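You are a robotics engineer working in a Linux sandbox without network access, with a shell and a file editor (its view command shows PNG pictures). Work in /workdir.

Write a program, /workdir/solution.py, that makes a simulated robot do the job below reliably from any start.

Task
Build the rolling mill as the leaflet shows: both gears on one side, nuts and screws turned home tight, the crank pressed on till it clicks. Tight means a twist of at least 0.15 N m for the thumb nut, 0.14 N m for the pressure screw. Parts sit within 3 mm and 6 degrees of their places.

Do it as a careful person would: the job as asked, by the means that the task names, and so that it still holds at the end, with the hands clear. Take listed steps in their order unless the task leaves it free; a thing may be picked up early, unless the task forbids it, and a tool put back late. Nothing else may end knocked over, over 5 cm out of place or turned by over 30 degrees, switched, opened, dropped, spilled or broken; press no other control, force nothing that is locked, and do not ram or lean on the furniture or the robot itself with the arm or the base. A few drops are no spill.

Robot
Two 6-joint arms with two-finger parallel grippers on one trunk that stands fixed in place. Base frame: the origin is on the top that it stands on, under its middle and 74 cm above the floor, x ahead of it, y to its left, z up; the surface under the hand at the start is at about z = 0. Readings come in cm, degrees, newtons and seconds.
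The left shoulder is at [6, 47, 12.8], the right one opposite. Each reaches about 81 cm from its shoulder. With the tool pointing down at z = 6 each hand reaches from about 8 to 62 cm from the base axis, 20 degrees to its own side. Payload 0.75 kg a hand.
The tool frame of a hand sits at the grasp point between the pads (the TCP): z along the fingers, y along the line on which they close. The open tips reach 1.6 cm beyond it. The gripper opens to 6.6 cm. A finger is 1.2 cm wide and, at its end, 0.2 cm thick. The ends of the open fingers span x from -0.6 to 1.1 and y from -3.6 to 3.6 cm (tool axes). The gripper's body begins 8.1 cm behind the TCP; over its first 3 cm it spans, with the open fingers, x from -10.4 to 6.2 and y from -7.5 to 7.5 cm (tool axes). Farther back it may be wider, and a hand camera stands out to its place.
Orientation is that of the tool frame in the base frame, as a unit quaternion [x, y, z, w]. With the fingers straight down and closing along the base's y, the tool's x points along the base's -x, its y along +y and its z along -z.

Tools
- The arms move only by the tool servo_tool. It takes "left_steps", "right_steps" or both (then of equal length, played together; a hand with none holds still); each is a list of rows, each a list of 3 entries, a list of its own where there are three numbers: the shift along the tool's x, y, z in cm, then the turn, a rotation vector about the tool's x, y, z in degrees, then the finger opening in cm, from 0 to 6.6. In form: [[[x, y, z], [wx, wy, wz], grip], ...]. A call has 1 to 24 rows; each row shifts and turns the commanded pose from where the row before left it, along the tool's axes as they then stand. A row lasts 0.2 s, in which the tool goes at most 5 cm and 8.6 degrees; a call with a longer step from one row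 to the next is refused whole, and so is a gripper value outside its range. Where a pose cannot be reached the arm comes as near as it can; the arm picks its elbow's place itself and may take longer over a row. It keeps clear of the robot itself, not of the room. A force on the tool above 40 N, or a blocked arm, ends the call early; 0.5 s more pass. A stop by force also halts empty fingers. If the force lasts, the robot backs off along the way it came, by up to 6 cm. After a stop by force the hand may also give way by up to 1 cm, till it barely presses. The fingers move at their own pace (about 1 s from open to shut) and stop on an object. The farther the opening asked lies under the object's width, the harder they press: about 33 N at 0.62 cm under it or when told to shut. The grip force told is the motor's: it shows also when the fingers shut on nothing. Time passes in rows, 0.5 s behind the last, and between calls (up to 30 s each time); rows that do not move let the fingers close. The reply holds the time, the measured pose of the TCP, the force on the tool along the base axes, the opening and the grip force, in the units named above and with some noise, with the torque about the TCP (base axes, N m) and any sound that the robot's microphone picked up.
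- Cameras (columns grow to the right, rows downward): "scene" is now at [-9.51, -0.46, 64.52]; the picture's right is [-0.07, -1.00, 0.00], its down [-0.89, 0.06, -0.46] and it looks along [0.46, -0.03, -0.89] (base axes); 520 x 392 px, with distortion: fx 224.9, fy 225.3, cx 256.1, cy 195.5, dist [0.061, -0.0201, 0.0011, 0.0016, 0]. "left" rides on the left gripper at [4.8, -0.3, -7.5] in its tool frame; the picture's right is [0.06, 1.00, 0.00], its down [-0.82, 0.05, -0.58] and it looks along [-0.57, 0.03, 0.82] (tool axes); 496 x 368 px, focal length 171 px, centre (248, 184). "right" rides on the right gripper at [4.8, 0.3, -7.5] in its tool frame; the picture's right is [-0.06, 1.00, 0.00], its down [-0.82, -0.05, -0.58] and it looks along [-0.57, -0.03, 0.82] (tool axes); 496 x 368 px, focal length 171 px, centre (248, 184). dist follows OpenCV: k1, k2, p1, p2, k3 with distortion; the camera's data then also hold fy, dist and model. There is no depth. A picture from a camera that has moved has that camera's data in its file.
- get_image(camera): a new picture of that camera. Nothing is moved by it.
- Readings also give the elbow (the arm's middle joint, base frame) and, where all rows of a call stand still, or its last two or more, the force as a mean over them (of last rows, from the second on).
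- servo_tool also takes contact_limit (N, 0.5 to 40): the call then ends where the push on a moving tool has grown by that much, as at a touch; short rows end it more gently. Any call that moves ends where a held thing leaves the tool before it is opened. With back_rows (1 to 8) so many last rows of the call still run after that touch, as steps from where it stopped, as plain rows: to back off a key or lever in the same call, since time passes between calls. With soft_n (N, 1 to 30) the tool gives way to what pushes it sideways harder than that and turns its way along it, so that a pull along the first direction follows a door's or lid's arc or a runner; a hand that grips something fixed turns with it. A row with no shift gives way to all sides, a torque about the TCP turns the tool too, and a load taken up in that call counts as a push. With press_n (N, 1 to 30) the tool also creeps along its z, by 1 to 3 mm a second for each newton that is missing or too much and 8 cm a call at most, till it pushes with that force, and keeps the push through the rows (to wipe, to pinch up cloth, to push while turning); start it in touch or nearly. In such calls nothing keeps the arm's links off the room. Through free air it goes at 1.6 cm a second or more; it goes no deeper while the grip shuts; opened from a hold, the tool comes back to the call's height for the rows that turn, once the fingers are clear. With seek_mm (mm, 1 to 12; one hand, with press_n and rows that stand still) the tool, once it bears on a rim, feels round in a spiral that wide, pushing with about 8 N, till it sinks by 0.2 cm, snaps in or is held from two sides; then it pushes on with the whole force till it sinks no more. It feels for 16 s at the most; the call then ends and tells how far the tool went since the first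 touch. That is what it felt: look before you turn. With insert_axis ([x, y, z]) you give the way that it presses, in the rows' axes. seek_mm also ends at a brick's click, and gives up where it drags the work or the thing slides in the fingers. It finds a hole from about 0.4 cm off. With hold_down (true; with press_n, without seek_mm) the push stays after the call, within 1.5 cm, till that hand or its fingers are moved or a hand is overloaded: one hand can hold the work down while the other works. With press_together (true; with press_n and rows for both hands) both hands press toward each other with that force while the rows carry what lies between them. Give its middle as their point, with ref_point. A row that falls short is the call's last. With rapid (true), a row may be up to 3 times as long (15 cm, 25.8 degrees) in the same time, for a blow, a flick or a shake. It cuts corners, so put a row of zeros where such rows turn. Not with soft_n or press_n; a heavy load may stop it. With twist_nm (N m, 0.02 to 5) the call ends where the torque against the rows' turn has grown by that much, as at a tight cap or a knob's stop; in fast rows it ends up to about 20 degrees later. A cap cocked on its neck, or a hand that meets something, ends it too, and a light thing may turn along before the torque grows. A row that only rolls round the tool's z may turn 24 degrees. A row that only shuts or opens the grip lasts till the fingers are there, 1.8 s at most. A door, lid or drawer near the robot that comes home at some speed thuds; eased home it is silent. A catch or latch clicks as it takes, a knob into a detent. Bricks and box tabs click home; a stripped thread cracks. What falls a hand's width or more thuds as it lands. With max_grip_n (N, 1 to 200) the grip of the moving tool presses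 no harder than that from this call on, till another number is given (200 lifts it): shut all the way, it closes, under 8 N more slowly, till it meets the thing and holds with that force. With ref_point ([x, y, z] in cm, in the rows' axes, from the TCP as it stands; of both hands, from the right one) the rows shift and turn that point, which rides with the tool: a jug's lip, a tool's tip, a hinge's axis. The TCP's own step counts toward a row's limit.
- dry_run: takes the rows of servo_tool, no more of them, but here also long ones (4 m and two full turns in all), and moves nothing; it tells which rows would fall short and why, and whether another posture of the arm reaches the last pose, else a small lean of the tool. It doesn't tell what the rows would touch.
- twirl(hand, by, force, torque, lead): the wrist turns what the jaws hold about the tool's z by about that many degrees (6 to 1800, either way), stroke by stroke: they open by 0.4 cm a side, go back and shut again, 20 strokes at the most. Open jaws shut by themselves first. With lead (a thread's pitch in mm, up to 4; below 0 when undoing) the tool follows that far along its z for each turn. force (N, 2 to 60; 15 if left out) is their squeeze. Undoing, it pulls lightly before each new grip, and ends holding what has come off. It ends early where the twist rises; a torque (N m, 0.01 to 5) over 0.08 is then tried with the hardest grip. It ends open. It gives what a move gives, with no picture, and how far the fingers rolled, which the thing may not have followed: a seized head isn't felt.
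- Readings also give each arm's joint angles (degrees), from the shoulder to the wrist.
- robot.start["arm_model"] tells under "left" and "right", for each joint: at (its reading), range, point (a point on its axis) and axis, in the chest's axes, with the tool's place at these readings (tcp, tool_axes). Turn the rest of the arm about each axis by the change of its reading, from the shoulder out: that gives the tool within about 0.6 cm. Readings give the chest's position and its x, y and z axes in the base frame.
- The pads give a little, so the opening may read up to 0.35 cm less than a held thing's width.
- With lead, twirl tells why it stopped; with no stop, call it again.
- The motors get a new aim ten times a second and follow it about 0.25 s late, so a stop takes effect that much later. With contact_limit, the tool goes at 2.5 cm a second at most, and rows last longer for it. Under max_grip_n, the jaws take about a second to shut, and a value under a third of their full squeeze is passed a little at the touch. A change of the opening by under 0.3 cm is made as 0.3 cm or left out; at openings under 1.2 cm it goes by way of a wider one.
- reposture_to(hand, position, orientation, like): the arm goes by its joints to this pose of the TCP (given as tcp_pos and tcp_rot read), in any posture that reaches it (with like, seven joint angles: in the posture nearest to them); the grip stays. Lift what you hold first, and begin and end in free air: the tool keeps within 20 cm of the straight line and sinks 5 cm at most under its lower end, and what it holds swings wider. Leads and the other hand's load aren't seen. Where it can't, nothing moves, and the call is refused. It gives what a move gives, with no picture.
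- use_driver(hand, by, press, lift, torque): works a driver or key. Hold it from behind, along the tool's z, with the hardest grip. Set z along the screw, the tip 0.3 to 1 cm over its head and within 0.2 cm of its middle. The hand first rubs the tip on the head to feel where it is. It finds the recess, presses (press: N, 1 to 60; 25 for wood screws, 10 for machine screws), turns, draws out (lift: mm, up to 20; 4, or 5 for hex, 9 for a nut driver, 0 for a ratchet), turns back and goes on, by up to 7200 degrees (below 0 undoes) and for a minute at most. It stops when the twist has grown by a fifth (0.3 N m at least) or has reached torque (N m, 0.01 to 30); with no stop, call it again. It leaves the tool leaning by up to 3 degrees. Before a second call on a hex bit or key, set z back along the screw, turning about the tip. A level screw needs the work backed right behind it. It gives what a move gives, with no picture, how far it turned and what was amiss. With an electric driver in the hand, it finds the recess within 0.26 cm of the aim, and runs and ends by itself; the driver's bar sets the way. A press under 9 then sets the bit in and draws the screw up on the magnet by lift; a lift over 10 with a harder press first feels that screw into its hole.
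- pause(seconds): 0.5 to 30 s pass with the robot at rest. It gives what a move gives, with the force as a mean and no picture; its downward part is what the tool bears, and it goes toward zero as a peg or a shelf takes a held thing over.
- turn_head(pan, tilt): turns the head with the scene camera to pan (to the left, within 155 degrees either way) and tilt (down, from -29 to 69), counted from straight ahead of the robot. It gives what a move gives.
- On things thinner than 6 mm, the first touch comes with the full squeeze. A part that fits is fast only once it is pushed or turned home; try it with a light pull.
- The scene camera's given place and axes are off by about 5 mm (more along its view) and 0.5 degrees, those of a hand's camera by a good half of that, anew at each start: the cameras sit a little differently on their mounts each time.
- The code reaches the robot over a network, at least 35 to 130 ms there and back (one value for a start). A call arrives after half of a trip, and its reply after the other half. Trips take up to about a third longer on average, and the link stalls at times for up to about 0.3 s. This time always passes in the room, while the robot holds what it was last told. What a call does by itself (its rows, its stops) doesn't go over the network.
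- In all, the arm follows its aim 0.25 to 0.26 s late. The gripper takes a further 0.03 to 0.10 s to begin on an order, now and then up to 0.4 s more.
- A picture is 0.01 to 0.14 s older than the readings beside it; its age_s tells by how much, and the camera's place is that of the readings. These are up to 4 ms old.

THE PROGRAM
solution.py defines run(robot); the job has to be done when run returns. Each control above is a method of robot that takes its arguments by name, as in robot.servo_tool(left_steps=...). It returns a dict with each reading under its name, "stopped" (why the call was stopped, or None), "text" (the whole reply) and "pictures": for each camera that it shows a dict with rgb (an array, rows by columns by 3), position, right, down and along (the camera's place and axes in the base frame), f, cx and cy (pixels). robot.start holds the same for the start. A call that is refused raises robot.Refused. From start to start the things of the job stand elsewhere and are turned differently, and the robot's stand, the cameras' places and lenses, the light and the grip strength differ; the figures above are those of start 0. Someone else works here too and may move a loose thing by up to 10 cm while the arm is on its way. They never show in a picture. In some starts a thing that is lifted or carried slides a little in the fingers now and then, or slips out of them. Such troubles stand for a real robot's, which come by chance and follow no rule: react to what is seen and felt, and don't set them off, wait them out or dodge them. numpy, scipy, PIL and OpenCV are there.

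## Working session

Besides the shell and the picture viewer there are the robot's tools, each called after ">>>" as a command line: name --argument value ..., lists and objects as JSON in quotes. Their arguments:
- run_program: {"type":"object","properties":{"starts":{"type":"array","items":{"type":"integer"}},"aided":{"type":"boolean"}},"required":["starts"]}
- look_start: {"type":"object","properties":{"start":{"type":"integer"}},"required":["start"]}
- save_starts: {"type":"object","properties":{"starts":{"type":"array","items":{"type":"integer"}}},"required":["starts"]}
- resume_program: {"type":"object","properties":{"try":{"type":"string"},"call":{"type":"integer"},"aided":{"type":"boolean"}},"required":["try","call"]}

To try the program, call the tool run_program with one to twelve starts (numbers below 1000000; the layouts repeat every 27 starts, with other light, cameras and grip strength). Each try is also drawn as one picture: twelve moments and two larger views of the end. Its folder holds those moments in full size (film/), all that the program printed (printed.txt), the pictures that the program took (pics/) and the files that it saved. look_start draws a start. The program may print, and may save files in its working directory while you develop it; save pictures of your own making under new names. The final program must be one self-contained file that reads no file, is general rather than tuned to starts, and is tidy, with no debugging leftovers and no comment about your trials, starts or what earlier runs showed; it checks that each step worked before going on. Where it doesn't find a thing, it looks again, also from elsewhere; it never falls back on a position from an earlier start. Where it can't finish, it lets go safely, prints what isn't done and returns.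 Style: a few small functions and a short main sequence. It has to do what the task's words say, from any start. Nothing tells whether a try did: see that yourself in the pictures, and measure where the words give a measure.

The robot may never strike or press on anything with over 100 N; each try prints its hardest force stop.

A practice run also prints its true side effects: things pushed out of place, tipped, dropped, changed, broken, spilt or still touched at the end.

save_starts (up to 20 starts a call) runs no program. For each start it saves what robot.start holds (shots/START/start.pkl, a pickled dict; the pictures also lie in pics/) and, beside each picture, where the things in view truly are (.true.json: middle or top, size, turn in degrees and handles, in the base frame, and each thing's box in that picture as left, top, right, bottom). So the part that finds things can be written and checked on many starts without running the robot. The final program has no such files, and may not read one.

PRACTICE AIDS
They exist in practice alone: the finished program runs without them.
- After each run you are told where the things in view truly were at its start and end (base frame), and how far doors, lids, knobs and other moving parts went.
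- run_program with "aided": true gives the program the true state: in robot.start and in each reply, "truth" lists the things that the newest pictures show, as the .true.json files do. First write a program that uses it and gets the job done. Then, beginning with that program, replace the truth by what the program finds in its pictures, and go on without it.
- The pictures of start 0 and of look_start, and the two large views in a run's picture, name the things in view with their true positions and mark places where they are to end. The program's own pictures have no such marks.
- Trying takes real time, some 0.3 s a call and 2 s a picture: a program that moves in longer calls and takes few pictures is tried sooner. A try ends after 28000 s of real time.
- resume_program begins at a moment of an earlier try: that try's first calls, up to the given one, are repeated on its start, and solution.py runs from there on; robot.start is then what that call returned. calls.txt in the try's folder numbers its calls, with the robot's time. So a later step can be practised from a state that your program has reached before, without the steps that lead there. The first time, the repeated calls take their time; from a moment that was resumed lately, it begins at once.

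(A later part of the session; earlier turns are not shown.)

>>> run_program --starts '[10,14,18,22,25,26,30,34]' --aided true

```text
start 10: the program ran to its end; ended at 2136 s after 1147 calls; force stops 0; side effects: none; picture: runs/048_start10/film.png
truly, at the start (base frame, cm): bronze bearing middle [0.7, -14.9, 2.5], turned -136.0 degrees; bronze bearing middle [5.1, -23.2, 2.5], turned -148.0 degrees; bronze bearing middle [3.5, -31.1, 2.5], turned -92.0 degrees; bronze bearing middle [9.1, -10.6, 1.3], turned 98.0 degrees; pressure block middle [10.5, -24.5, 1.9], turned -92.0 degrees; pressure block middle [11.6, -30.2, 1.9], turned 30.0 degrees; drive roller middle [3.9, 25.4, 2.9], turned -54.0 degrees; top roller middle [10.3, 26.6, 2.9], turned -59.0 degrees; mill bridge middle [19.3, 26.2, 1.7], turned -88.0 degrees; thumb nut middle [13.0, -19.8, 1.5], turned -105.0 degrees; pressure screw middle [23.0, -17.7, 3.8], turned 88.0 degrees; thumb nut middle [16.7, -22.7, 1.5], turned 88.0 degrees; pressure screw middle [37.5, -27.6, 1.5], turned -88.0 degrees; mill crank middle [20.0, -31.1, 2.0], turned -2.0 degrees; fittings board middle [13.2, -24.6, 1.5], turned -92.0 degrees; roller board middle [12.3, 25.9, 1.6], turned -88.0 degrees
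truly, at the end (base frame, cm): bronze bearing middle [17.5, -2.4, 8.7], turned 91.0 degrees; bronze bearing middle [17.5, -2.4, 12.2], turned 90.0 degrees; pressure block middle [17.5, -2.4, 14.0], turned -90.0 degrees; pressure block middle [17.5, 6.4, 14.0], turned 90.0 degrees; drive roller middle [17.5, 1.6, 8.6], turned -180.0 degrees; top roller middle [17.5, 2.8, 12.0], turned -121.0 degrees; mill bridge middle [17.6, 2.0, 16.5], turned -90.0 degrees; thumb nut middle [14.9, 6.4, 17.7], turned -142.0 degrees; pressure screw middle [17.6, -2.4, 18.1], turned 140.0 degrees; thumb nut middle [20.1, -2.4, 17.7], turned 79.0 degrees; pressure screw middle [17.6, 6.4, 18.1], turned -128.0 degrees; mill crank middle [18.0, -8.0, 5.6], turned 1.0 degrees; roller board middle [12.4, 25.9, 1.6], turned -88.0 degrees; fittings board middle [13.2, -24.7, 1.5], turned -92.0 degrees; rolling mill leaflet middle [44.3, 10.1, 13.3], turned -75.0 degrees; mill frame middle [17.5, 2.0, 8.9], turned -90.0 degrees
RESULT [1147 t2136 cpu364] be be dr be be to bl bl br nu nu sc sc cr 323 MB

start 14: the program ran to its end; ended at 2104 s after 1119 calls; force stops 0; side effects: none; picture: runs/048_start14/film.png
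truly, at the start (base frame, cm): bronze bearing middle [5.9, -14.1, 2.5], turned 65.0 degrees; bronze bearing middle [3.9, -22.3, 2.5], turned -130.0 degrees; bronze bearing middle [5.1, -30.7, 2.5], turned -11.0 degrees; bronze bearing middle [11.8, -16.2, 2.5], turned -90.0 degrees; pressure block middle [13.2, -22.3, 1.9], turned 135.0 degrees; pressure block middle [12.5, -35.0, 1.3], turned 162.0 degrees; drive roller middle [5.2, 20.7, 2.9], turned -64.0 degrees; top roller middle [11.4, 22.8, 2.9], turned -65.0 degrees; mill bridge middle [19.3, 33.6, 1.7], turned 164.0 degrees; thumb nut middle [21.7, -11.7, 1.1], turned -29.0 degrees; pressure screw middle [34.7, -27.5, 1.5], turned 2.0 degrees; thumb nut middle [17.9, -21.0, 1.5], turned 90.0 degrees; pressure screw middle [24.8, -20.0, 1.9], turned 154.0 degrees; mill crank middle [21.5, -29.2, 2.0], turned 0.0 degrees; fittings board middle [14.5, -23.0, 1.5], turned -90.0 degrees; rolling mill leaflet middle [44.4, 10.8, 13.3], turned -103.0 degrees
truly, at the end (base frame, cm): bronze bearing middle [17.5, -2.4, 8.7], turned -90.0 degrees; bronze bearing middle [17.5, -2.4, 12.2], turned 90.0 degrees; pressure block middle [17.5, -2.4, 14.0], turned 90.0 degrees; pressure block middle [17.5, 6.4, 14.0], turned 90.0 degrees; drive roller middle [17.5, 1.6, 8.6], turned -180.0 degrees; top roller middle [17.5, 2.7, 12.0], turned -131.0 degrees; mill bridge middle [17.5, 1.9, 16.5], turned 90.0 degrees; thumb nut middle [14.9, 6.4, 17.7], turned -72.0 degrees; pressure screw middle [17.5, 6.3, 18.1], turned -124.0 degrees; thumb nut middle [20.1, -2.4, 17.7], turned 102.0 degrees; pressure screw middle [17.5, -2.5, 18.1], turned -109.0 degrees; mill crank middle [18.0, -8.0, 5.6], turned 0.0 degrees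; fittings board middle [14.4, -23.0, 1.5], turned -90.0 degrees; roller board middle [13.5, 22.5, 1.6], turned -79.0 degrees; rolling mill leaflet middle [44.4, 10.8, 13.3], turned -103.0 degrees; mill frame middle [17.5, 2.0, 8.9], turned -90.0 degrees
RESULT [1119 t2104 cpu374] be be dr be be to bl bl br nu nu sc sc cr 324 MB

start 18: the program ran to its end; ended at 2700 s after 1457 calls; force stops 0; side effects: none; picture: runs/048_start18/film.png
truly, at the start (base frame, cm): bronze bearing middle [5.8, -15.1, 2.5], turned 40.0 degrees; bronze bearing middle [5.0, -23.0, 2.5], turned -90.0 degrees; bronze bearing middle [13.4, -35.2, 2.1], turned -66.0 degrees; bronze bearing middle [11.8, -16.2, 2.5], turned -90.0 degrees; pressure block middle [11.8, -23.0, 1.9], turned -90.0 degrees; pressure block middle [3.3, -30.2, 1.9], turned 83.0 degrees; drive roller middle [7.6, 22.1, 2.9], turned -46.0 degrees; top roller middle [13.0, 25.8, 2.9], turned -48.0 degrees; mill bridge middle [20.1, 33.9, 1.7], turned 59.0 degrees; thumb nut middle [15.1, -11.6, 1.0], turned 19.0 degrees; pressure screw middle [24.0, -13.5, 2.3], turned 106.0 degrees; thumb nut middle [19.9, -23.1, 1.5], turned -93.0 degrees; pressure screw middle [39.2, -27.9, 1.5], turned 46.0 degrees; mill crank middle [21.5, -29.2, 2.0], turned 0.0 degrees; roller board middle [15.1, 26.1, 1.6], turned -64.0 degrees; fittings board middle [14.5, -23.0, 1.5], turned -90.0 degrees
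truly, at the end (base frame, cm): bronze bearing middle [17.5, -2.4, 8.7], turned -90.0 degrees; bronze bearing middle [17.5, -2.4, 12.2], turned -90.0 degrees; pressure block middle [17.5, -2.4, 14.0], turned -90.0 degrees; pressure block middle [17.5, 6.4, 14.0], turned -90.0 degrees; drive roller middle [17.5, 1.7, 8.6], turned -180.0 degrees; top roller middle [17.5, 2.8, 12.0], turned -127.0 degrees; mill bridge middle [17.6, 2.0, 16.5], turned 90.0 degrees; thumb nut middle [14.9, 6.4, 17.7], turned 127.0 degrees; pressure screw middle [17.6, -2.4, 18.1], turned 125.0 degrees; thumb nut middle [20.1, -2.4, 17.7], turned -84.0 degrees; pressure screw middle [17.6, 6.4, 18.1], turned -136.0 degrees; mill crank middle [18.1, -8.0, 5.7], turned 0.0 degrees; roller board middle [15.2, 26.1, 1.6], turned -64.0 degrees; fittings board middle [14.5, -23.0, 1.5], turned -90.0 degrees; rolling mill leaflet middle [46.6, 6.6, 13.3], turned -105.0 degrees; mill frame middle [17.5, 2.0, 8.9], turned -90.0 degrees
Hitch: the bearing is not where it was
Hitch: the bearing has slipped
Hitch: the block is not in its place
RESULT [1457 t2700 cpu447] be (h) be dr (h) be be to bl (h) bl br nu nu sc sc cr 323 MB

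start 22: the program ran to its end; ended at 2265 s after 1263 calls; force stops 0; side effects: none; picture: runs/048_start22/film.png
truly, at the start (base frame, cm): bronze bearing middle [3.7, -13.0, 2.5], turned -146.0 degrees; bronze bearing middle [9.7, -21.3, 2.5], turned 114.0 degrees; bronze bearing middle [5.3, -27.4, 2.5], turned -179.0 degrees; bronze bearing middle [12.7, -12.8, 2.5], turned 51.0 degrees; pressure block middle [12.3, -28.0, 1.9], turned 6.0 degrees; pressure block middle [9.5, -34.9, 1.1], turned -84.0 degrees; drive roller middle [3.2, 21.5, 2.9], turned -54.0 degrees; top roller middle [9.1, 24.3, 2.9], turned -56.0 degrees; mill bridge middle [17.7, 30.8, 1.7], turned -155.0 degrees; thumb nut middle [3.2, -19.1, 1.5], turned 105.0 degrees; pressure screw middle [25.5, -15.5, 3.8], turned 90.0 degrees; thumb nut middle [15.9, -22.3, 1.5], turned 76.0 degrees; pressure screw middle [25.5, -21.9, 3.8], turned 90.0 degrees; mill crank middle [23.0, -28.9, 2.0], turned 0.0 degrees; fittings board middle [16.0, -22.7, 1.5], turned -90.0 degrees
truly, at the end (base frame, cm): bronze bearing middle [17.4, -2.4, 12.2], turned 90.0 degrees; bronze bearing middle [17.5, -2.4, 8.7], turned -90.0 degrees; pressure block middle [17.4, -2.4, 14.0], turned -90.0 degrees; pressure block middle [17.5, 6.4, 14.0], turned 90.0 degrees; drive roller middle [17.5, 1.6, 8.6], turned 180.0 degrees; top roller middle [17.5, 2.8, 12.0], turned -114.0 degrees; mill bridge middle [17.5, 2.0, 16.5], turned 90.0 degrees; thumb nut middle [20.1, -2.4, 17.7], turned 38.0 degrees; pressure screw middle [17.5, -2.4, 18.1], turned 16.0 degrees; thumb nut middle [14.9, 6.4, 17.7], turned 8.0 degrees; pressure screw middle [17.5, 6.4, 18.1], turned 54.0 degrees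; mill crank middle [18.0, -8.0, 5.6], turned 0.0 degrees; fittings board middle [16.0, -22.8, 1.5], turned -90.0 degrees; roller board middle [11.3, 24.3, 1.6], turned -72.0 degrees; mill frame middle [17.5, 2.0, 8.9], turned -90.0 degrees; rolling mill leaflet middle [42.8, 1.5, 13.3], turned -87.0 degrees
Hitch: the fingers miss the bearing
RESULT [1263 t2265 cpu290] be be dr be (h) be to bl bl br nu nu sc sc cr 324 MB

start 25: the program ran to its end; ended at 2005 s after 1126 calls; force stops 0; side effects: none; picture: runs/048_start25/film.png
truly, at the start (base frame, cm): bronze bearing middle [5.5, -17.2, 2.5], turned -88.0 degrees; bronze bearing middle [5.8, -24.0, 2.5], turned -88.0 degrees; bronze bearing middle [5.8, -31.8, 2.5], turned -154.0 degrees; bronze bearing middle [11.9, -13.9, 2.5], turned 3.0 degrees; pressure block middle [12.6, -23.8, 1.9], turned -88.0 degrees; pressure block middle [12.4, -33.5, 1.9], turned 102.0 degrees; drive roller middle [10.1, 22.7, 2.9], turned -57.0 degrees; top roller middle [16.1, 25.5, 2.9], turned -59.0 degrees; mill bridge middle [23.0, 34.3, 1.7], turned 120.0 degrees; thumb nut middle [21.8, -15.3, 1.5], turned 51.0 degrees; pressure screw middle [25.9, -14.4, 1.9], turned 152.0 degrees; thumb nut middle [18.6, -21.5, 1.5], turned 92.0 degrees; pressure screw middle [24.8, -22.5, 3.8], turned 92.0 degrees; mill crank middle [22.5, -29.6, 2.0], turned 2.0 degrees; fittings board middle [15.3, -23.6, 1.5], turned -88.0 degrees; roller board middle [18.2, 25.4, 1.6], turned -74.0 degrees
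truly, at the end (base frame, cm): bronze bearing middle [17.5, -2.4, 8.7], turned -90.0 degrees; bronze bearing middle [17.5, -2.4, 12.2], turned -90.0 degrees; pressure block middle [17.5, -2.4, 14.0], turned -90.0 degrees; drive roller middle [17.5, 1.6, 8.6], turned -180.0 degrees; top roller middle [17.5, 2.8, 12.0], turned -176.0 degrees; mill bridge middle [17.4, 1.9, 16.5], turned 90.0 degrees; thumb nut middle [14.9, 6.4, 17.7], turned 84.0 degrees; pressure screw middle [17.4, 6.3, 18.1], turned -123.0 degrees; thumb nut middle [20.1, -2.4, 17.7], turned 104.0 degrees; pressure screw middle [17.4, -2.5, 18.1], turned 150.0 degrees; mill crank middle [18.2, -8.0, 5.7], turned 0.0 degrees; roller board middle [18.2, 25.4, 1.6], turned -74.0 degrees; fittings board middle [15.3, -23.7, 1.5], turned -88.0 degrees; mill frame middle [17.5, 2.0, 8.9], turned -90.0 degrees; rolling mill leaflet middle [47.9, -1.5, 13.3], turned -89.0 degrees
Hitch: the nut does not go in
Hitch: the nut has slipped
RESULT [1126 t2004 cpu304] be be dr be be to bl bl br (h) nu (h) nu sc sc cr 332 MB

start 26: the program ran to its end; ended at 2331 s after 1322 calls; force stops 0; side effects: none; picture: runs/048_start26/film.png
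truly, at the start (base frame, cm): bronze bearing middle [3.7, -17.9, 2.5], turned -47.0 degrees; bronze bearing middle [5.0, -23.0, 2.5], turned -90.0 degrees; bronze bearing middle [4.7, -28.6, 2.5], turned 101.0 degrees; bronze bearing middle [13.2, -13.2, 2.5], turned 43.0 degrees; pressure block middle [12.2, -21.2, 1.9], turned -88.0 degrees; pressure block middle [11.8, -29.8, 1.9], turned -90.0 degrees; drive roller middle [5.1, 23.1, 2.9], turned -7.0 degrees; top roller middle [11.7, 23.5, 2.9], turned -23.0 degrees; mill bridge middle [20.7, 16.8, 1.7], turned -68.0 degrees; thumb nut middle [17.9, -15.5, 1.5], turned 90.0 degrees; pressure screw middle [35.7, -25.6, 1.5], turned -118.0 degrees; thumb nut middle [17.9, -21.0, 1.5], turned 90.0 degrees; pressure screw middle [25.6, -21.2, 2.3], turned -78.0 degrees; mill crank middle [21.5, -29.2, 2.0], turned 0.0 degrees; fittings board middle [14.5, -23.0, 1.5], turned -90.0 degrees; roller board middle [13.6, 22.6, 1.6], turned -95.0 degrees
truly, at the end (base frame, cm): bronze bearing middle [17.5, -2.4, 12.2], turned 90.0 degrees; bronze bearing middle [17.5, -2.4, 8.7], turned -90.0 degrees; pressure block middle [17.5, -2.4, 14.0], turned -90.0 degrees; pressure block middle [17.5, 6.4, 14.0], turned -90.0 degrees; drive roller middle [17.5, 1.6, 8.6], turned -180.0 degrees; top roller middle [17.5, 2.8, 12.0], turned -126.0 degrees; mill bridge middle [17.5, 1.9, 16.5], turned -90.0 degrees; thumb nut middle [14.9, 6.4, 17.7], turned 9.0 degrees; pressure screw middle [17.5, 6.3, 18.1], turned 141.0 degrees; thumb nut middle [20.1, -2.4, 17.7], turned 35.0 degrees; pressure screw middle [17.4, -2.5, 18.1], turned -87.0 degrees; mill crank middle [18.1, -8.0, 5.7], turned 0.0 degrees; fittings board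 middle [14.5, -23.0, 1.5], turned -90.0 degrees; roller board middle [13.6, 22.6, 1.6], turned -95.0 degrees; rolling mill leaflet middle [43.5, 4.2, 13.3], turned -94.0 degrees; mill frame middle [17.5, 2.0, 8.9], turned -90.0 degrees
Hitch: the nut does not go in
RESULT [1322 t2331 cpu398] be be dr be be to bl bl br (h) nu nu sc sc cr 331 MB

start 30: the program ran to its end; ended at 1899 s after 1060 calls; force stops 0; side effects: none; picture: runs/048_start30/film.png
truly, at the start (base frame, cm): bronze bearing middle [0.2, -16.1, 2.3], turned -136.0 degrees; bronze bearing middle [5.2, -25.6, 2.5], turned -87.0 degrees; bronze bearing middle [5.5, -32.4, 2.5], turned -87.0 degrees; bronze bearing middle [10.3, -17.8, 2.5], turned 15.0 degrees; pressure block middle [11.3, -23.4, 1.9], turned -35.0 degrees; pressure block middle [12.3, -34.3, 1.9], turned -102.0 degrees; drive roller middle [2.7, 20.5, 2.9], turned 39.0 degrees; top roller middle [8.6, 23.2, 2.9], turned 24.0 degrees; mill bridge middle [20.1, 19.0, 1.7], turned 111.0 degrees; thumb nut middle [19.5, -15.1, 1.5], turned -172.0 degrees; pressure screw middle [32.0, -27.4, 1.5], turned -94.0 degrees; thumb nut middle [10.0, -29.0, 1.5], turned 50.0 degrees; pressure screw middle [24.1, -23.9, 3.8], turned 93.0 degrees; mill crank middle [22.0, -31.1, 2.0], turned 3.0 degrees; fittings board middle [14.7, -25.2, 1.5], turned -87.0 degrees; roller board middle [10.7, 23.1, 1.6], turned -73.0 degrees
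truly, at the end (base frame, cm): bronze bearing middle [17.5, -2.4, 12.2], turned -90.0 degrees; bronze bearing middle [17.5, -2.4, 8.7], turned -90.0 degrees; pressure block middle [17.5, -2.4, 14.0], turned -90.0 degrees; pressure block middle [17.5, 6.4, 14.0], turned -90.0 degrees; drive roller middle [17.5, 1.6, 8.6], turned -180.0 degrees; top roller middle [17.5, 2.7, 12.0], turned -4.0 degrees; mill bridge middle [17.6, 1.9, 16.5], turned 90.0 degrees; thumb nut middle [14.9, 6.4, 17.7], turned -138.0 degrees; pressure screw middle [17.6, 6.3, 18.1], turned -136.0 degrees; thumb nut middle [20.1, -2.4, 17.7], turned 68.0 degrees; pressure screw middle [17.6, -2.5, 18.1], turned 151.0 degrees; mill crank middle [18.4, -8.0, 5.7], turned 0.0 degrees; fittings board middle [14.7, -25.2, 1.5], turned -87.0 degrees; roller board middle [10.7, 23.1, 1.6], turned -73.0 degrees; mill frame middle [17.5, 2.0, 8.9], turned -90.0 degrees; rolling mill leaflet middle [48.3, 3.5, 13.3], turned -80.0 degrees
RESULT [1060 t1899 cpu286] be be dr be be to bl bl br nu nu sc sc cr 324 MB

start 34: the program ran to its end; ended at 1951 s after 1018 calls; force stops 0; side effects: none; picture: runs/048_start34/film.png
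truly, at the start (base frame, cm): bronze bearing middle [4.2, -11.3, 2.3], turned 45.0 degrees; bronze bearing middle [4.7, -22.7, 2.5], turned -97.0 degrees; bronze bearing middle [3.8, -29.5, 2.5], turned -97.0 degrees; bronze bearing middle [10.7, -17.6, 2.5], turned -171.0 degrees; pressure block middle [11.4, -23.6, 1.9], turned -97.0 degrees; pressure block middle [10.6, -30.3, 1.9], turned -97.0 degrees; drive roller middle [3.2, 25.5, 2.9], turned -64.0 degrees; top roller middle [9.6, 27.2, 2.9], turned -66.0 degrees; mill bridge middle [18.1, 32.3, 1.7], turned 62.0 degrees; thumb nut middle [21.1, -15.5, 1.5], turned -71.0 degrees; pressure screw middle [27.3, -14.1, 1.0], turned 81.0 degrees; thumb nut middle [17.7, -22.3, 1.5], turned 83.0 degrees; pressure screw middle [23.6, -24.3, 3.8], turned 83.0 degrees; mill crank middle [20.3, -31.0, 2.0], turned -7.0 degrees; fittings board middle [14.1, -23.9, 1.5], turned -97.0 degrees; roller board middle [11.6, 26.7, 1.6], turned -84.0 degrees
truly, at the end (base frame, cm): bronze bearing middle [17.5, -2.4, 12.2], turned 90.0 degrees; bronze bearing middle [17.5, -2.4, 8.7], turned 90.0 degrees; pressure block middle [17.5, -2.4, 14.0], turned -90.0 degrees; pressure block middle [17.5, 6.4, 14.0], turned 90.0 degrees; drive roller middle [17.5, 1.6, 8.6], turned -180.0 degrees; top roller middle [17.5, 2.8, 12.0], turned -6.0 degrees; mill bridge middle [17.5, 2.0, 16.5], turned 90.0 degrees; thumb nut middle [14.9, 6.4, 17.7], turned -45.0 degrees; pressure screw middle [17.5, 6.4, 18.1], turned 169.0 degrees; thumb nut middle [20.1, -2.4, 17.7], turned 54.0 degrees; pressure screw middle [17.4, -2.4, 18.1], turned 145.0 degrees; mill crank middle [18.1, -8.0, 5.7], turned 0.0 degrees; fittings board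 middle [14.1, -24.0, 1.5], turned -97.0 degrees; roller board middle [11.6, 26.7, 1.6], turned -84.0 degrees; rolling mill leaflet middle [44.4, 7.4, 13.3], turned -89.0 degrees; mill frame middle [17.5, 2.0, 8.9], turned -90.0 degrees
RESULT [1018 t1951 cpu320] be be dr be be to bl bl br nu nu sc sc cr 314 MB
```

```bash
cd /workdir; grep -n "checkpoint" runs/048_start34/log.txt; sed -n '/checkpoint 9 /,/checkpoint 10 /p' runs/048_start34/log.txt | cut -c1-220; grep -h snug runs/048*/log.txt | awk '{print $5}' | sort -n | tr '\n' ' '; cat exp/e24.py
```

```text
5:== checkpoint 0 [73 t141 cpu74]
24:== checkpoint 1 [119 t254 cpu82]
43:== checkpoint 2 [166 t337 cpu94]
60:== checkpoint 3 [212 t416 cpu102]
78:== checkpoint 4 [252 t483 cpu110]
109:== checkpoint 5 [339 t635 cpu128]
126:== checkpoint 6 [386 t723 cpu136]
142:== checkpoint 7 [427 t798 cpu143]
165:== checkpoint 8 [506 t948 cpu162]
181:== checkpoint 9 [551 t1034 cpu172]
210:== checkpoint 10 [642 t1220 cpu195]
247:== checkpoint 11 [790 t1526 cpu254]
274:== checkpoint 12 [875 t1679 cpu266]
301:== checkpoint 13 [960 t1860 cpu313]
339:== checkpoint 14 [1016 t1943 cpu320]
== checkpoint 9 [551 t1034 cpu172]
  examined [561 t1065 cpu179] right nut [ 17.76 -22.52   1.51] up [ 0. -0.  1.] 0.76 3
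  pick [561 t1065 cpu181] right nut lean 0>0 cost 1.3 to [20.16 -2.54 17.5 ]
   closed [569 t1079 cpu182] 2.05 lean 0 off [-0.09  0.03 -0.05]
   load [572 t1082 cpu182] moved [ 0.06 -0.05  0.01  0.   -0.   -0.  ] est [ 17.87 -22.57   5.72] tilt 0.4 TRUE [17.9, -22.4, 5.7] 0 83.0
   picked [572 t1082 cpu182] 2.05 vs plan [ 0.08 -0.05  0.07  0.    0.07 -0.  ]
   load [576 t1088 cpu183] moved [ 0.   -0.03 -0.01  0.    0.    0.  ] est [20.14 -2.52 19.55] tilt 0.3 TRUE [20.1, -2.3, 19.6] 0 96.0
   sight [576 t1088 cpu183] top [ 0.03 -0.14  0.01 -0.06 -0.18 -0.03]
   aimed [579 t1095 cpu183] [-0.02 -0.    0.12]
     push [580 t1096 cpu183] [ 0.   -0.    0.65] [ 0.07 -0.03  0.71] [3.2, 5.3, 2.3]
     push [581 t1097 cpu183] [ 0. -0.  0.] [ 0.11 -0.03  0.6 ] [2.9, 6.1, 7.7]
   let go [581 t1097 cpu183] [ 2.71 -4.43 17.6   0.31 -0.65 74.88] [2.9, 6.1, 7.7]
   seat [590 t1111 cpu187] nut 3 h0.60 c0.67 ([20.1, -2.4, 18.3], 93.0, 0)
   JUDGE 0.60 True 
   aimed [596 t1123 cpu188] [-0.01  0.06  0.11]
   seat [597 t1124 cpu188] nut 1 h0.48 c0.70 ([20.1, -2.4, 18.3], 94.0, 0)
   seat [602 t1136 cpu189] nut 1 h0.46 c0.54 ([20.1, -2.4, 18.2], 128.0, 0)
   aimed [607 t1149 cpu190] [ 0.06 -0.01  0.12]
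   seat [608 t1151 cpu190] nut 1 h0.39 c0.57 ([20.1, -2.4, 18.1], 159.0, 0)
   seat [613 t1163 cpu191] nut 1 h0.26 c0.58 ([20.1, -2.4, 18.0], -170.0, 0)
   seat [618 t1175 cpu192] nut 1 h0.17 c0.57 ([20.1, -2.4, 17.9], -140.0, 0)
   seat [623 t1188 cpu193] nut 1 h0.12 c0.60 ([20.1, -2.4, 17.8], -109.0, 0)
   seat [628 t1200 cpu194] nut 1 h0.01 c0.60 ([20.1, -2.4, 17.8], -79.0, 0)
   ! [629 t1205 cpu194] servo_tool stopped in row 18 (right hand): the torque grew by the amount asked; the commanded pose is now the measured one stopped in row 18 (right hand): the torque grew by the amount asked; the 
   aimed [634 t1211 cpu195] [-0.   -0.04 -0.1 ]
   seat [635 t1212 cpu195] nut 1 h-0.01 c0.67 ([20.1, -2.4, 17.7], 54.0, 0)
   snug [639 t1216 cpu195] 0.352 32.9
   let go [639 t1216 cpu195] None [2.6, 3.9, 3.6]
   TRUE [20.1, -2.4, 17.7] off 0.00 frame ([17.5, 2.0, 8.9], -90.0, 0)
== checkpoint 10 [642 t1220 cpu195]
0.278 0.289 0.29 0.29 0.301 0.31 0.31 0.32 0.331 0.331 0.333 0.34 0.349 0.349 0.35 0.35 0.352 0.359 0.36 0.36 0.36 0.37 0.37 0.371 0.371 0.38 0.38 0.38 0.391 0.41 0.41 0.431 0.64 def run(robot):
    b=start(robot,'046_start12/c1216.pkl'); clear_hands(b); b.overview(); checkpoint(b)
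    try:
        persist(b,fit_crank)
        for a in b.arms: b.park(a)
    except SystemExit: pass
    finish(); print('RESULT',now(),*VERDICT)
```

```bash
cd /workdir; for r in 18 22 25 26; do echo "=== $r"; grep -n -B14 -A3 "^Hitch" runs/048_start$r/log.txt | cut -c1-210; done
```

```text
=== 18
21-   seat [121 t245 cpu86] bearing 3 h0.01 c0.49 ([17.5, -2.4, 8.7], -90.0, 0)
22-   JUDGE 0.00 True 
23-   TRUE [17.5, -2.4, 8.7] off 0.00 frame ([17.5, 2.0, 8.9], -90.0, 0)
24-== checkpoint 1 [121 t245 cpu86]
25-  examined [128 t261 cpu89] right bearing [ 11.8  -16.34   2.57] up [0. 0. 1.] 0.62 3
26-  pick [128 t261 cpu93] right bearing lean 10>10 cost 0.6 to [30.  2.  0.]
27-   closed [135 t278 cpu93] 2.64 lean 10 off [-0.02  0.11 -0.24]
28-   load [138 t281 cpu93] moved [ 0.08  0.01 -0.07 -0.   -0.    0.  ] est [ 12.   -16.62   6.45] tilt 0.2 TRUE [12.0, -16.4, 6.5] 0 -89.0
29-   picked [138 t281 cpu93] 2.64 vs plan [ 0.1   0.01  0.18 -0.    0.02  0.  ]
30-   load [144 t291 cpu95] moved [ 0.01  0.   -0.03 -0.    0.    0.  ] est [29.86  2.01  4.59] tilt 0.6 TRUE [29.7, 2.1, 4.6] 1 -36.0
31-   let go [146 t294 cpu95] [12.54  0.04 -0.    0.25 -0.4  52.53] [-0.7, -2.6, 6.5]
32-   TROUBLE in examine [163 t324 cpu97] the bearing is not where it was
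33-   TROUBLE in fetch [163 t324 cpu97] the bearing is not where it was
34-   TROUBLE in assemble [163 t324 cpu97] the bearing is not where it was
35:Hitch: the bearing is not where it was
36-== checkpoint trouble [163 t324 cpu97]
37-overview [166 t332 cpu98] frame [17.54  1.92 -0.11] 0.73 fittings board [ 14.4  -22.96  -0.13] 0.67 roller board [15.09 25.9  25.94] 0.55 leaflet [ 46.96   6.42 -15.12] 0.43
38-   seat [172 t340 cpu100] bearing 3 h5.22 c0.01 ([17.5, -2.4, 8.7], -90.0, 0)
--
78-   let go [276 t521 cpu120] [  -0.1     0.      8.96    0.29 -179.85    0.35] [0.2, -0.9, -4.4]
79-   seat [287 t535 cpu123] drive roller 3 h-0.18 c0.44 ([17.5, 1.8, 8.6], -98.0, 90)
80-   JUDGE 0.11 True 
81-   TRUE [17.5, 1.8, 8.6] off 0.11 frame ([17.5, 2.0, 8.9], -90.0, 0)
82-== checkpoint 3 [287 t535 cpu123]
83-  examined [301 t567 cpu126] right bearing [ 13.23 -35.24   2.17] up [0.   0.44 0.9 ] 0.66 3
84-  pick [301 t567 cpu127] right bearing lean 28>10 cost 3.9 to [17.53 -2.48 10.5 ]
85-   ! [309 t583 cpu128] servo_tool None right hand out of reach, approached as far as the arm can: row 2 (row 2: the arm would meet the robot's body; short by 0.5 cm and 0.0 degrees)
86-   closed [310 t584 cpu128] 2.61 lean 28 off [ 0.45 -0.31  1.12]
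87-   ! [311 t585 cpu128] servo_tool None right hand out of reach, approached as far as the arm can: row 1 (row 1: the arm would meet the robot's body; short by 0.6 cm and 0.0 degrees)
88-   ! [312 t586 cpu128] servo_tool stopped in row 3 (right hand): the held thing left the tool; the commanded pose is now the measured one stopped in row 3 (right hand): the held thing left the tool; the comm
89-   TROUBLE in pick [312 t586 cpu128] the bearing has slipped
90-   TROUBLE in fetch [312 t586 cpu128] the bearing has slipped
91-   TROUBLE in assemble [312 t586 cpu128] the bearing has slipped
92:Hitch: the bearing has slipped
93-== checkpoint trouble [312 t586 cpu128]
94-overview [314 t589 cpu128] frame [17.54  1.92 -0.11] 0.73 fittings board [ 14.4  -22.96  -0.13] 0.67 roller board [15.09 25.9  25.94] 0.55 leaflet [ 46.96   6.42 -15.12] 0.43
95-   seat [320 t598 cpu131] bearing 3 h2.91 c-0.02 ([17.5, -2.4, 8.7], -90.0, 0)
--
176-  pick [608 t1104 cpu184] left block lean 0>0 cost 0.6 to [17.55  6.32 13.  ]
177-   closed [617 t1122 cpu185] 2.61 lean 0 off [-0.04  0.16 -0.16]
178-   load [620 t1124 cpu185] moved [ 0.05 -0.01 -0.01  0.   -0.   -0.  ] est [29.62  1.9   4.16] tilt 0.7 TRUE [29.8, 2.1, 4.5] 1 151.0
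179-   picked [620 t1124 cpu185] 2.61 vs plan [ 0.17 -0.01  0.15  0.    0.1  -0.  ]
180-   load [624 t1133 cpu186] moved [-0.    0.01  0.02 -0.   -0.   -0.  ] est [17.62  6.29 16.9 ] tilt 0.4 TRUE [17.6, 6.3, 17.0] 0 -90.0
181-   sight [624 t1133 cpu186] top [-0.09 -0.03 -0.03 -0.01 -0.07 -0.01]
182-   aimed [634 t1152 cpu186] [ 0.02 -0.01 -0.01]
183-     push [635 t1153 cpu186] [0.   0.   1.65] [-0.01 -0.05  1.61] [-0.8, 3.4, -0.6]
184-     push [636 t1154 cpu187] [0. 0. 1.] [ 0.01 -0.05  1.25] [-0.4, 0.3, 1.6]
185-     push [637 t1155 cpu187] [0.  0.  0.1] [ 0.05 -0.04  0.76] [-1.4, 3.0, 12.9]
186-   let go [637 t1155 cpu187] [ 0.05  4.36 13.56 -0.03  0.04  0.  ] [-1.4, 3.0, 12.9]
187-   seat [647 t1170 cpu189] block 3 h0.73 c0.47 ([17.5, 6.4, 14.7], -90.0, 2)
188-   JUDGE 0.80 False 
189-   TROUBLE in assemble [647 t1170 cpu189] the block is not in its place
190:Hitch: the block is not in its place
191-== checkpoint trouble [647 t1170 cpu189]
192-overview [649 t1175 cpu192] frame [17.54  1.92 -0.11] 0.73 fittings board [ 14.4  -22.96  -0.13] 0.67 roller board [15.09 25.9  25.94] 0.55 leaflet [ 46.96   6.42 -15.12] 0.43
193-   seat [655 t1186 cpu195] block 3 h0.74 c0.44 ([17.5, 6.4, 14.7], -90.0, 2)
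=== 22
128-  examined [355 t645 cpu132] right bearing [  5.21 -27.38   2.6 ] up [-0. -0.  1.] 0.61 3
129-  pick [355 t645 cpu136] right bearing lean 0>0 cost 0.7 to [30.  2.  0.]
130-   closed [361 t660 cpu136] 2.65 lean 0 off [-0.01 -0.04 -0.08]
131-   load [364 t663 cpu137] moved [-0.04 -0.06 -0.03 -0.    0.    0.  ] est [  5.23 -27.38   6.58] tilt 0.6 TRUE [5.4, -27.4, 6.6] 1 -178.0
132-   picked [364 t663 cpu137] 2.65 vs plan [ 0.01 -0.06  0.05 -0.   -0.2   0.  ]
133-   load [369 t673 cpu138] moved [ 0.03 -0.01 -0.04 -0.    0.    0.  ] est [29.82  1.84  4.93] tilt 0.1 TRUE [29.8, 2.0, 4.9] 0 24.0
134-   let go [371 t677 cpu138] [ 12.68   0.22   0.02   0.42  -0.03 -67.37] [-0.4, 0.2, 5.5]
135-  examined [387 t707 cpu141] left bearing [30.14  2.21  1.68] up [-0. -0.  1.] 0.5 3
136-  pick [387 t707 cpu141] left bearing lean 0>0 cost 0.3 to [17.5   6.38 10.5 ]
137-   closed [396 t723 cpu141] 0.0 lean 0 off [-0.11 -0.02 -0.13]
138-   let go [396 t723 cpu141] [ 12.54   0.29  -0.05  -0.15   0.07 -66.17] [0.2, 0.0, 2.2]
139-   TROUBLE in pick [399 t727 cpu141] the fingers miss the bearing
140-   TROUBLE in fetch [399 t727 cpu141] the fingers miss the bearing
141-   TROUBLE in assemble [399 t727 cpu141] the fingers miss the bearing
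142:Hitch: the fingers miss the bearing
143-== checkpoint trouble [399 t727 cpu141]
144-overview [401 t730 cpu141] frame [17.48  1.98 -0.2 ] 0.76 fittings board [ 15.92 -22.58  -0.11] 0.63 roller board [11.16 24.13 17.69] 0.60 leaflet [43.42  1.52  2.74] 0.39
145-   seat [407 t739 cpu145] bearing 3 h1.80 c0.01 ([17.5, 6.4, 8.7], -90.0, 0)
=== 25
229-   load [617 t1079 cpu186] moved [-0.02  0.    0.01 -0.   -0.    0.  ] est [19.96 -2.16 19.52] tilt 0.3 TRUE [20.0, -2.1, 19.4] 3 120.0
230-   sight [617 t1079 cpu187] top [-0.05  0.03 -0.01  0.15 -0.2  -0.12]
231-   aimed [622 t1089 cpu187] [ 0.01 -0.04 -0.13]
232-     push [623 t1090 cpu187] [0.09 0.34 0.65] [0.11 0.29 0.9 ] [0.4, 2.3, 5.6]
233-     push [624 t1090 cpu187] [ 0.09  0.34 -0.  ] [0.18 0.48 0.91] [-0.2, 0.1, 14.2]
234-     push [625 t1092 cpu187] [0.09 0.34 1.7 ] [0.1  0.22 2.04] [-1.4, -4.4, -3.3]
235-   load [627 t1092 cpu187] moved [ 0.02  0.   -0.01 -0.   -0.    0.  ] est [19.82 -2.76 19.33] tilt 0.4 TRUE [19.9, -2.7, 19.2] 4 120.0
236-   sight [627 t1092 cpu188] top [-0.06  0.05 -0.01  0.11 -0.19 -0.08]
237-   aimed [632 t1102 cpu188] [-0.01 -0.04  0.02]
238-     push [633 t1103 cpu188] [-0.09 -0.34  0.65] [-0.05 -0.34  0.94] [1.6, 5.4, 4.9]
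239-     push [634 t1104 cpu188] [-0.09 -0.34  0.  ] [-0.04 -0.32  0.92] [1.0, 1.4, 10.3]
240-     push [635 t1105 cpu188] [-0.09 -0.34  1.7 ] [-0.15 -0.44  2.28] [-0.5, -4.0, -2.4]
241-   TROUBLE in insert [635 t1105 cpu188] the nut does not go in
242-   TROUBLE in assemble [635 t1105 cpu188] the nut does not go in
243:Hitch: the nut does not go in
244-== checkpoint trouble [635 t1105 cpu188]
245-  set aside [635 t1105 cpu188] right
246-   let go [638 t1113 cpu188] [ 14.55 -14.08   0.27  -1.3    0.6  165.09] [-0.1, 0.5, 1.8]
--
297-     push [798 t1405 cpu226] [-0. -0. -0.] [0.11 0.03 0.66] [1.6, 5.4, 6.1]
298-     push [799 t1406 cpu226] [-0.  -0.   1.7] [ 0.05 -0.24  1.01] [0.8, -3.7, -17.5]
299-   load [801 t1406 cpu226] moved [-0.15 -0.   -0.28 -0.   -1.34 -0.  ] est [14.82  6.25 18.47] tilt 2.2 TRUE [14.9, 6.4, 18.3] 0 94.0
300-   sight [801 t1406 cpu227] top [-0.07  0.   -0.04 -0.03 -0.1  -0.42]
301-   aimed [813 t1427 cpu227] [0.15 0.03 0.34]
302-     push [814 t1428 cpu227] [ 0.   -0.    0.65] [0.15 0.06 1.39] [-0.5, -14.0, 13.0]
303-     push [815 t1429 cpu227] [-0. -0. -0.] [0.16 0.08 1.38] [-0.8, -15.7, 16.2]
304-     push [816 t1430 cpu227] [-0.  -0.   1.7] [0.15 0.06 1.39] [-0.4, -15.8, -5.2]
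305-   load [818 t1431 cpu228] moved [ 0.11 -0.   -0.63  0.   -2.   -0.  ] est [14.87  6.32 18.44] tilt 1.9 TRUE [14.9, 6.4, 18.3] 0 89.0
306-   sight [818 t1431 cpu229] top [-0.03  0.04 -0.04 -0.02 -0.13 -0.44]
307-   ! [820 t1436 cpu229] servo_tool stopped in row 5 (right hand): the held thing left the tool; the commanded pose is now the measured one stopped in row 5 (right hand): the held thing left the tool; the co
308-   TROUBLE in aim_at [820 t1436 cpu229] the nut has slipped
309-   TROUBLE in insert [820 t1436 cpu229] the nut has slipped
310-   TROUBLE in assemble [820 t1436 cpu229] the nut has slipped
311:Hitch: the nut has slipped
312-== checkpoint trouble [820 t1436 cpu229]
313-overview [822 t1440 cpu231] frame [17.48  2.06 -0.01] 0.74 fittings board [ 15.17 -23.47   2.14] 0.63 roller board [18.11 25.24 16.09] 0.60 leaflet [48.17 -1.4   1.33] 0.40
314-   seat [828 t1451 cpu234] nut 3 h0.60 c0.69 ([14.9, 6.4, 18.3], 89.0, 0)
=== 26
236-   load [663 t1136 cpu203] moved [-0.    0.   -0.01 -0.   -0.   -0.  ] est [20.12 -2.14 19.46] tilt 0.4 TRUE [20.2, -2.1, 19.4] 0 60.0
237-   sight [663 t1136 cpu204] top [-0.01  0.05 -0.    0.08  0.1  -0.13]
238-   aimed [675 t1159 cpu204] [-0.1   0.01 -0.16]
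239-     push [676 t1160 cpu204] [0.09 0.34 0.65] [-0.    0.34  0.89] [1.0, 5.9, 3.6]
240-     push [677 t1161 cpu204] [0.09 0.34 0.  ] [-0.    0.35  0.89] [-0.2, 2.9, 9.5]
241-     push [678 t1162 cpu204] [0.09 0.34 1.7 ] [0.04 0.26 2.47] [-2.1, -4.2, -2.1]
242-   load [680 t1162 cpu204] moved [ 0. -0.  0. -0. -0.  0.] est [19.97 -2.74 19.32] tilt 0.2 TRUE [20.1, -2.7, 19.2] 0 60.0
243-   sight [680 t1162 cpu205] top [-0.02  0.08  0.    0.06  0.07 -0.11]
244-   aimed [686 t1174 cpu205] [-0.   -0.    0.13]
245-     push [687 t1175 cpu205] [-0.09 -0.34  0.65] [-0.03 -0.25  0.86] [1.5, 4.1, 7.5]
246-     push [688 t1176 cpu205] [-0.09 -0.34 -0.  ] [-0.03 -0.23  0.85] [0.3, 1.6, 12.1]
247-     push [689 t1177 cpu205] [-0.09 -0.34  1.7 ] [-0.08 -0.31  2.03] [-1.5, -5.7, -2.7]
248-   TROUBLE in insert [689 t1177 cpu205] the nut does not go in
249-   TROUBLE in assemble [689 t1177 cpu205] the nut does not go in
250:Hitch: the nut does not go in
251-== checkpoint trouble [689 t1177 cpu205]
252-  set aside [689 t1177 cpu205] right
253-   let go [692 t1185 cpu205] [ 12.57 -13.95   0.47   0.14   0.27 -59.64] [0.1, 0.5, 1.0]
```

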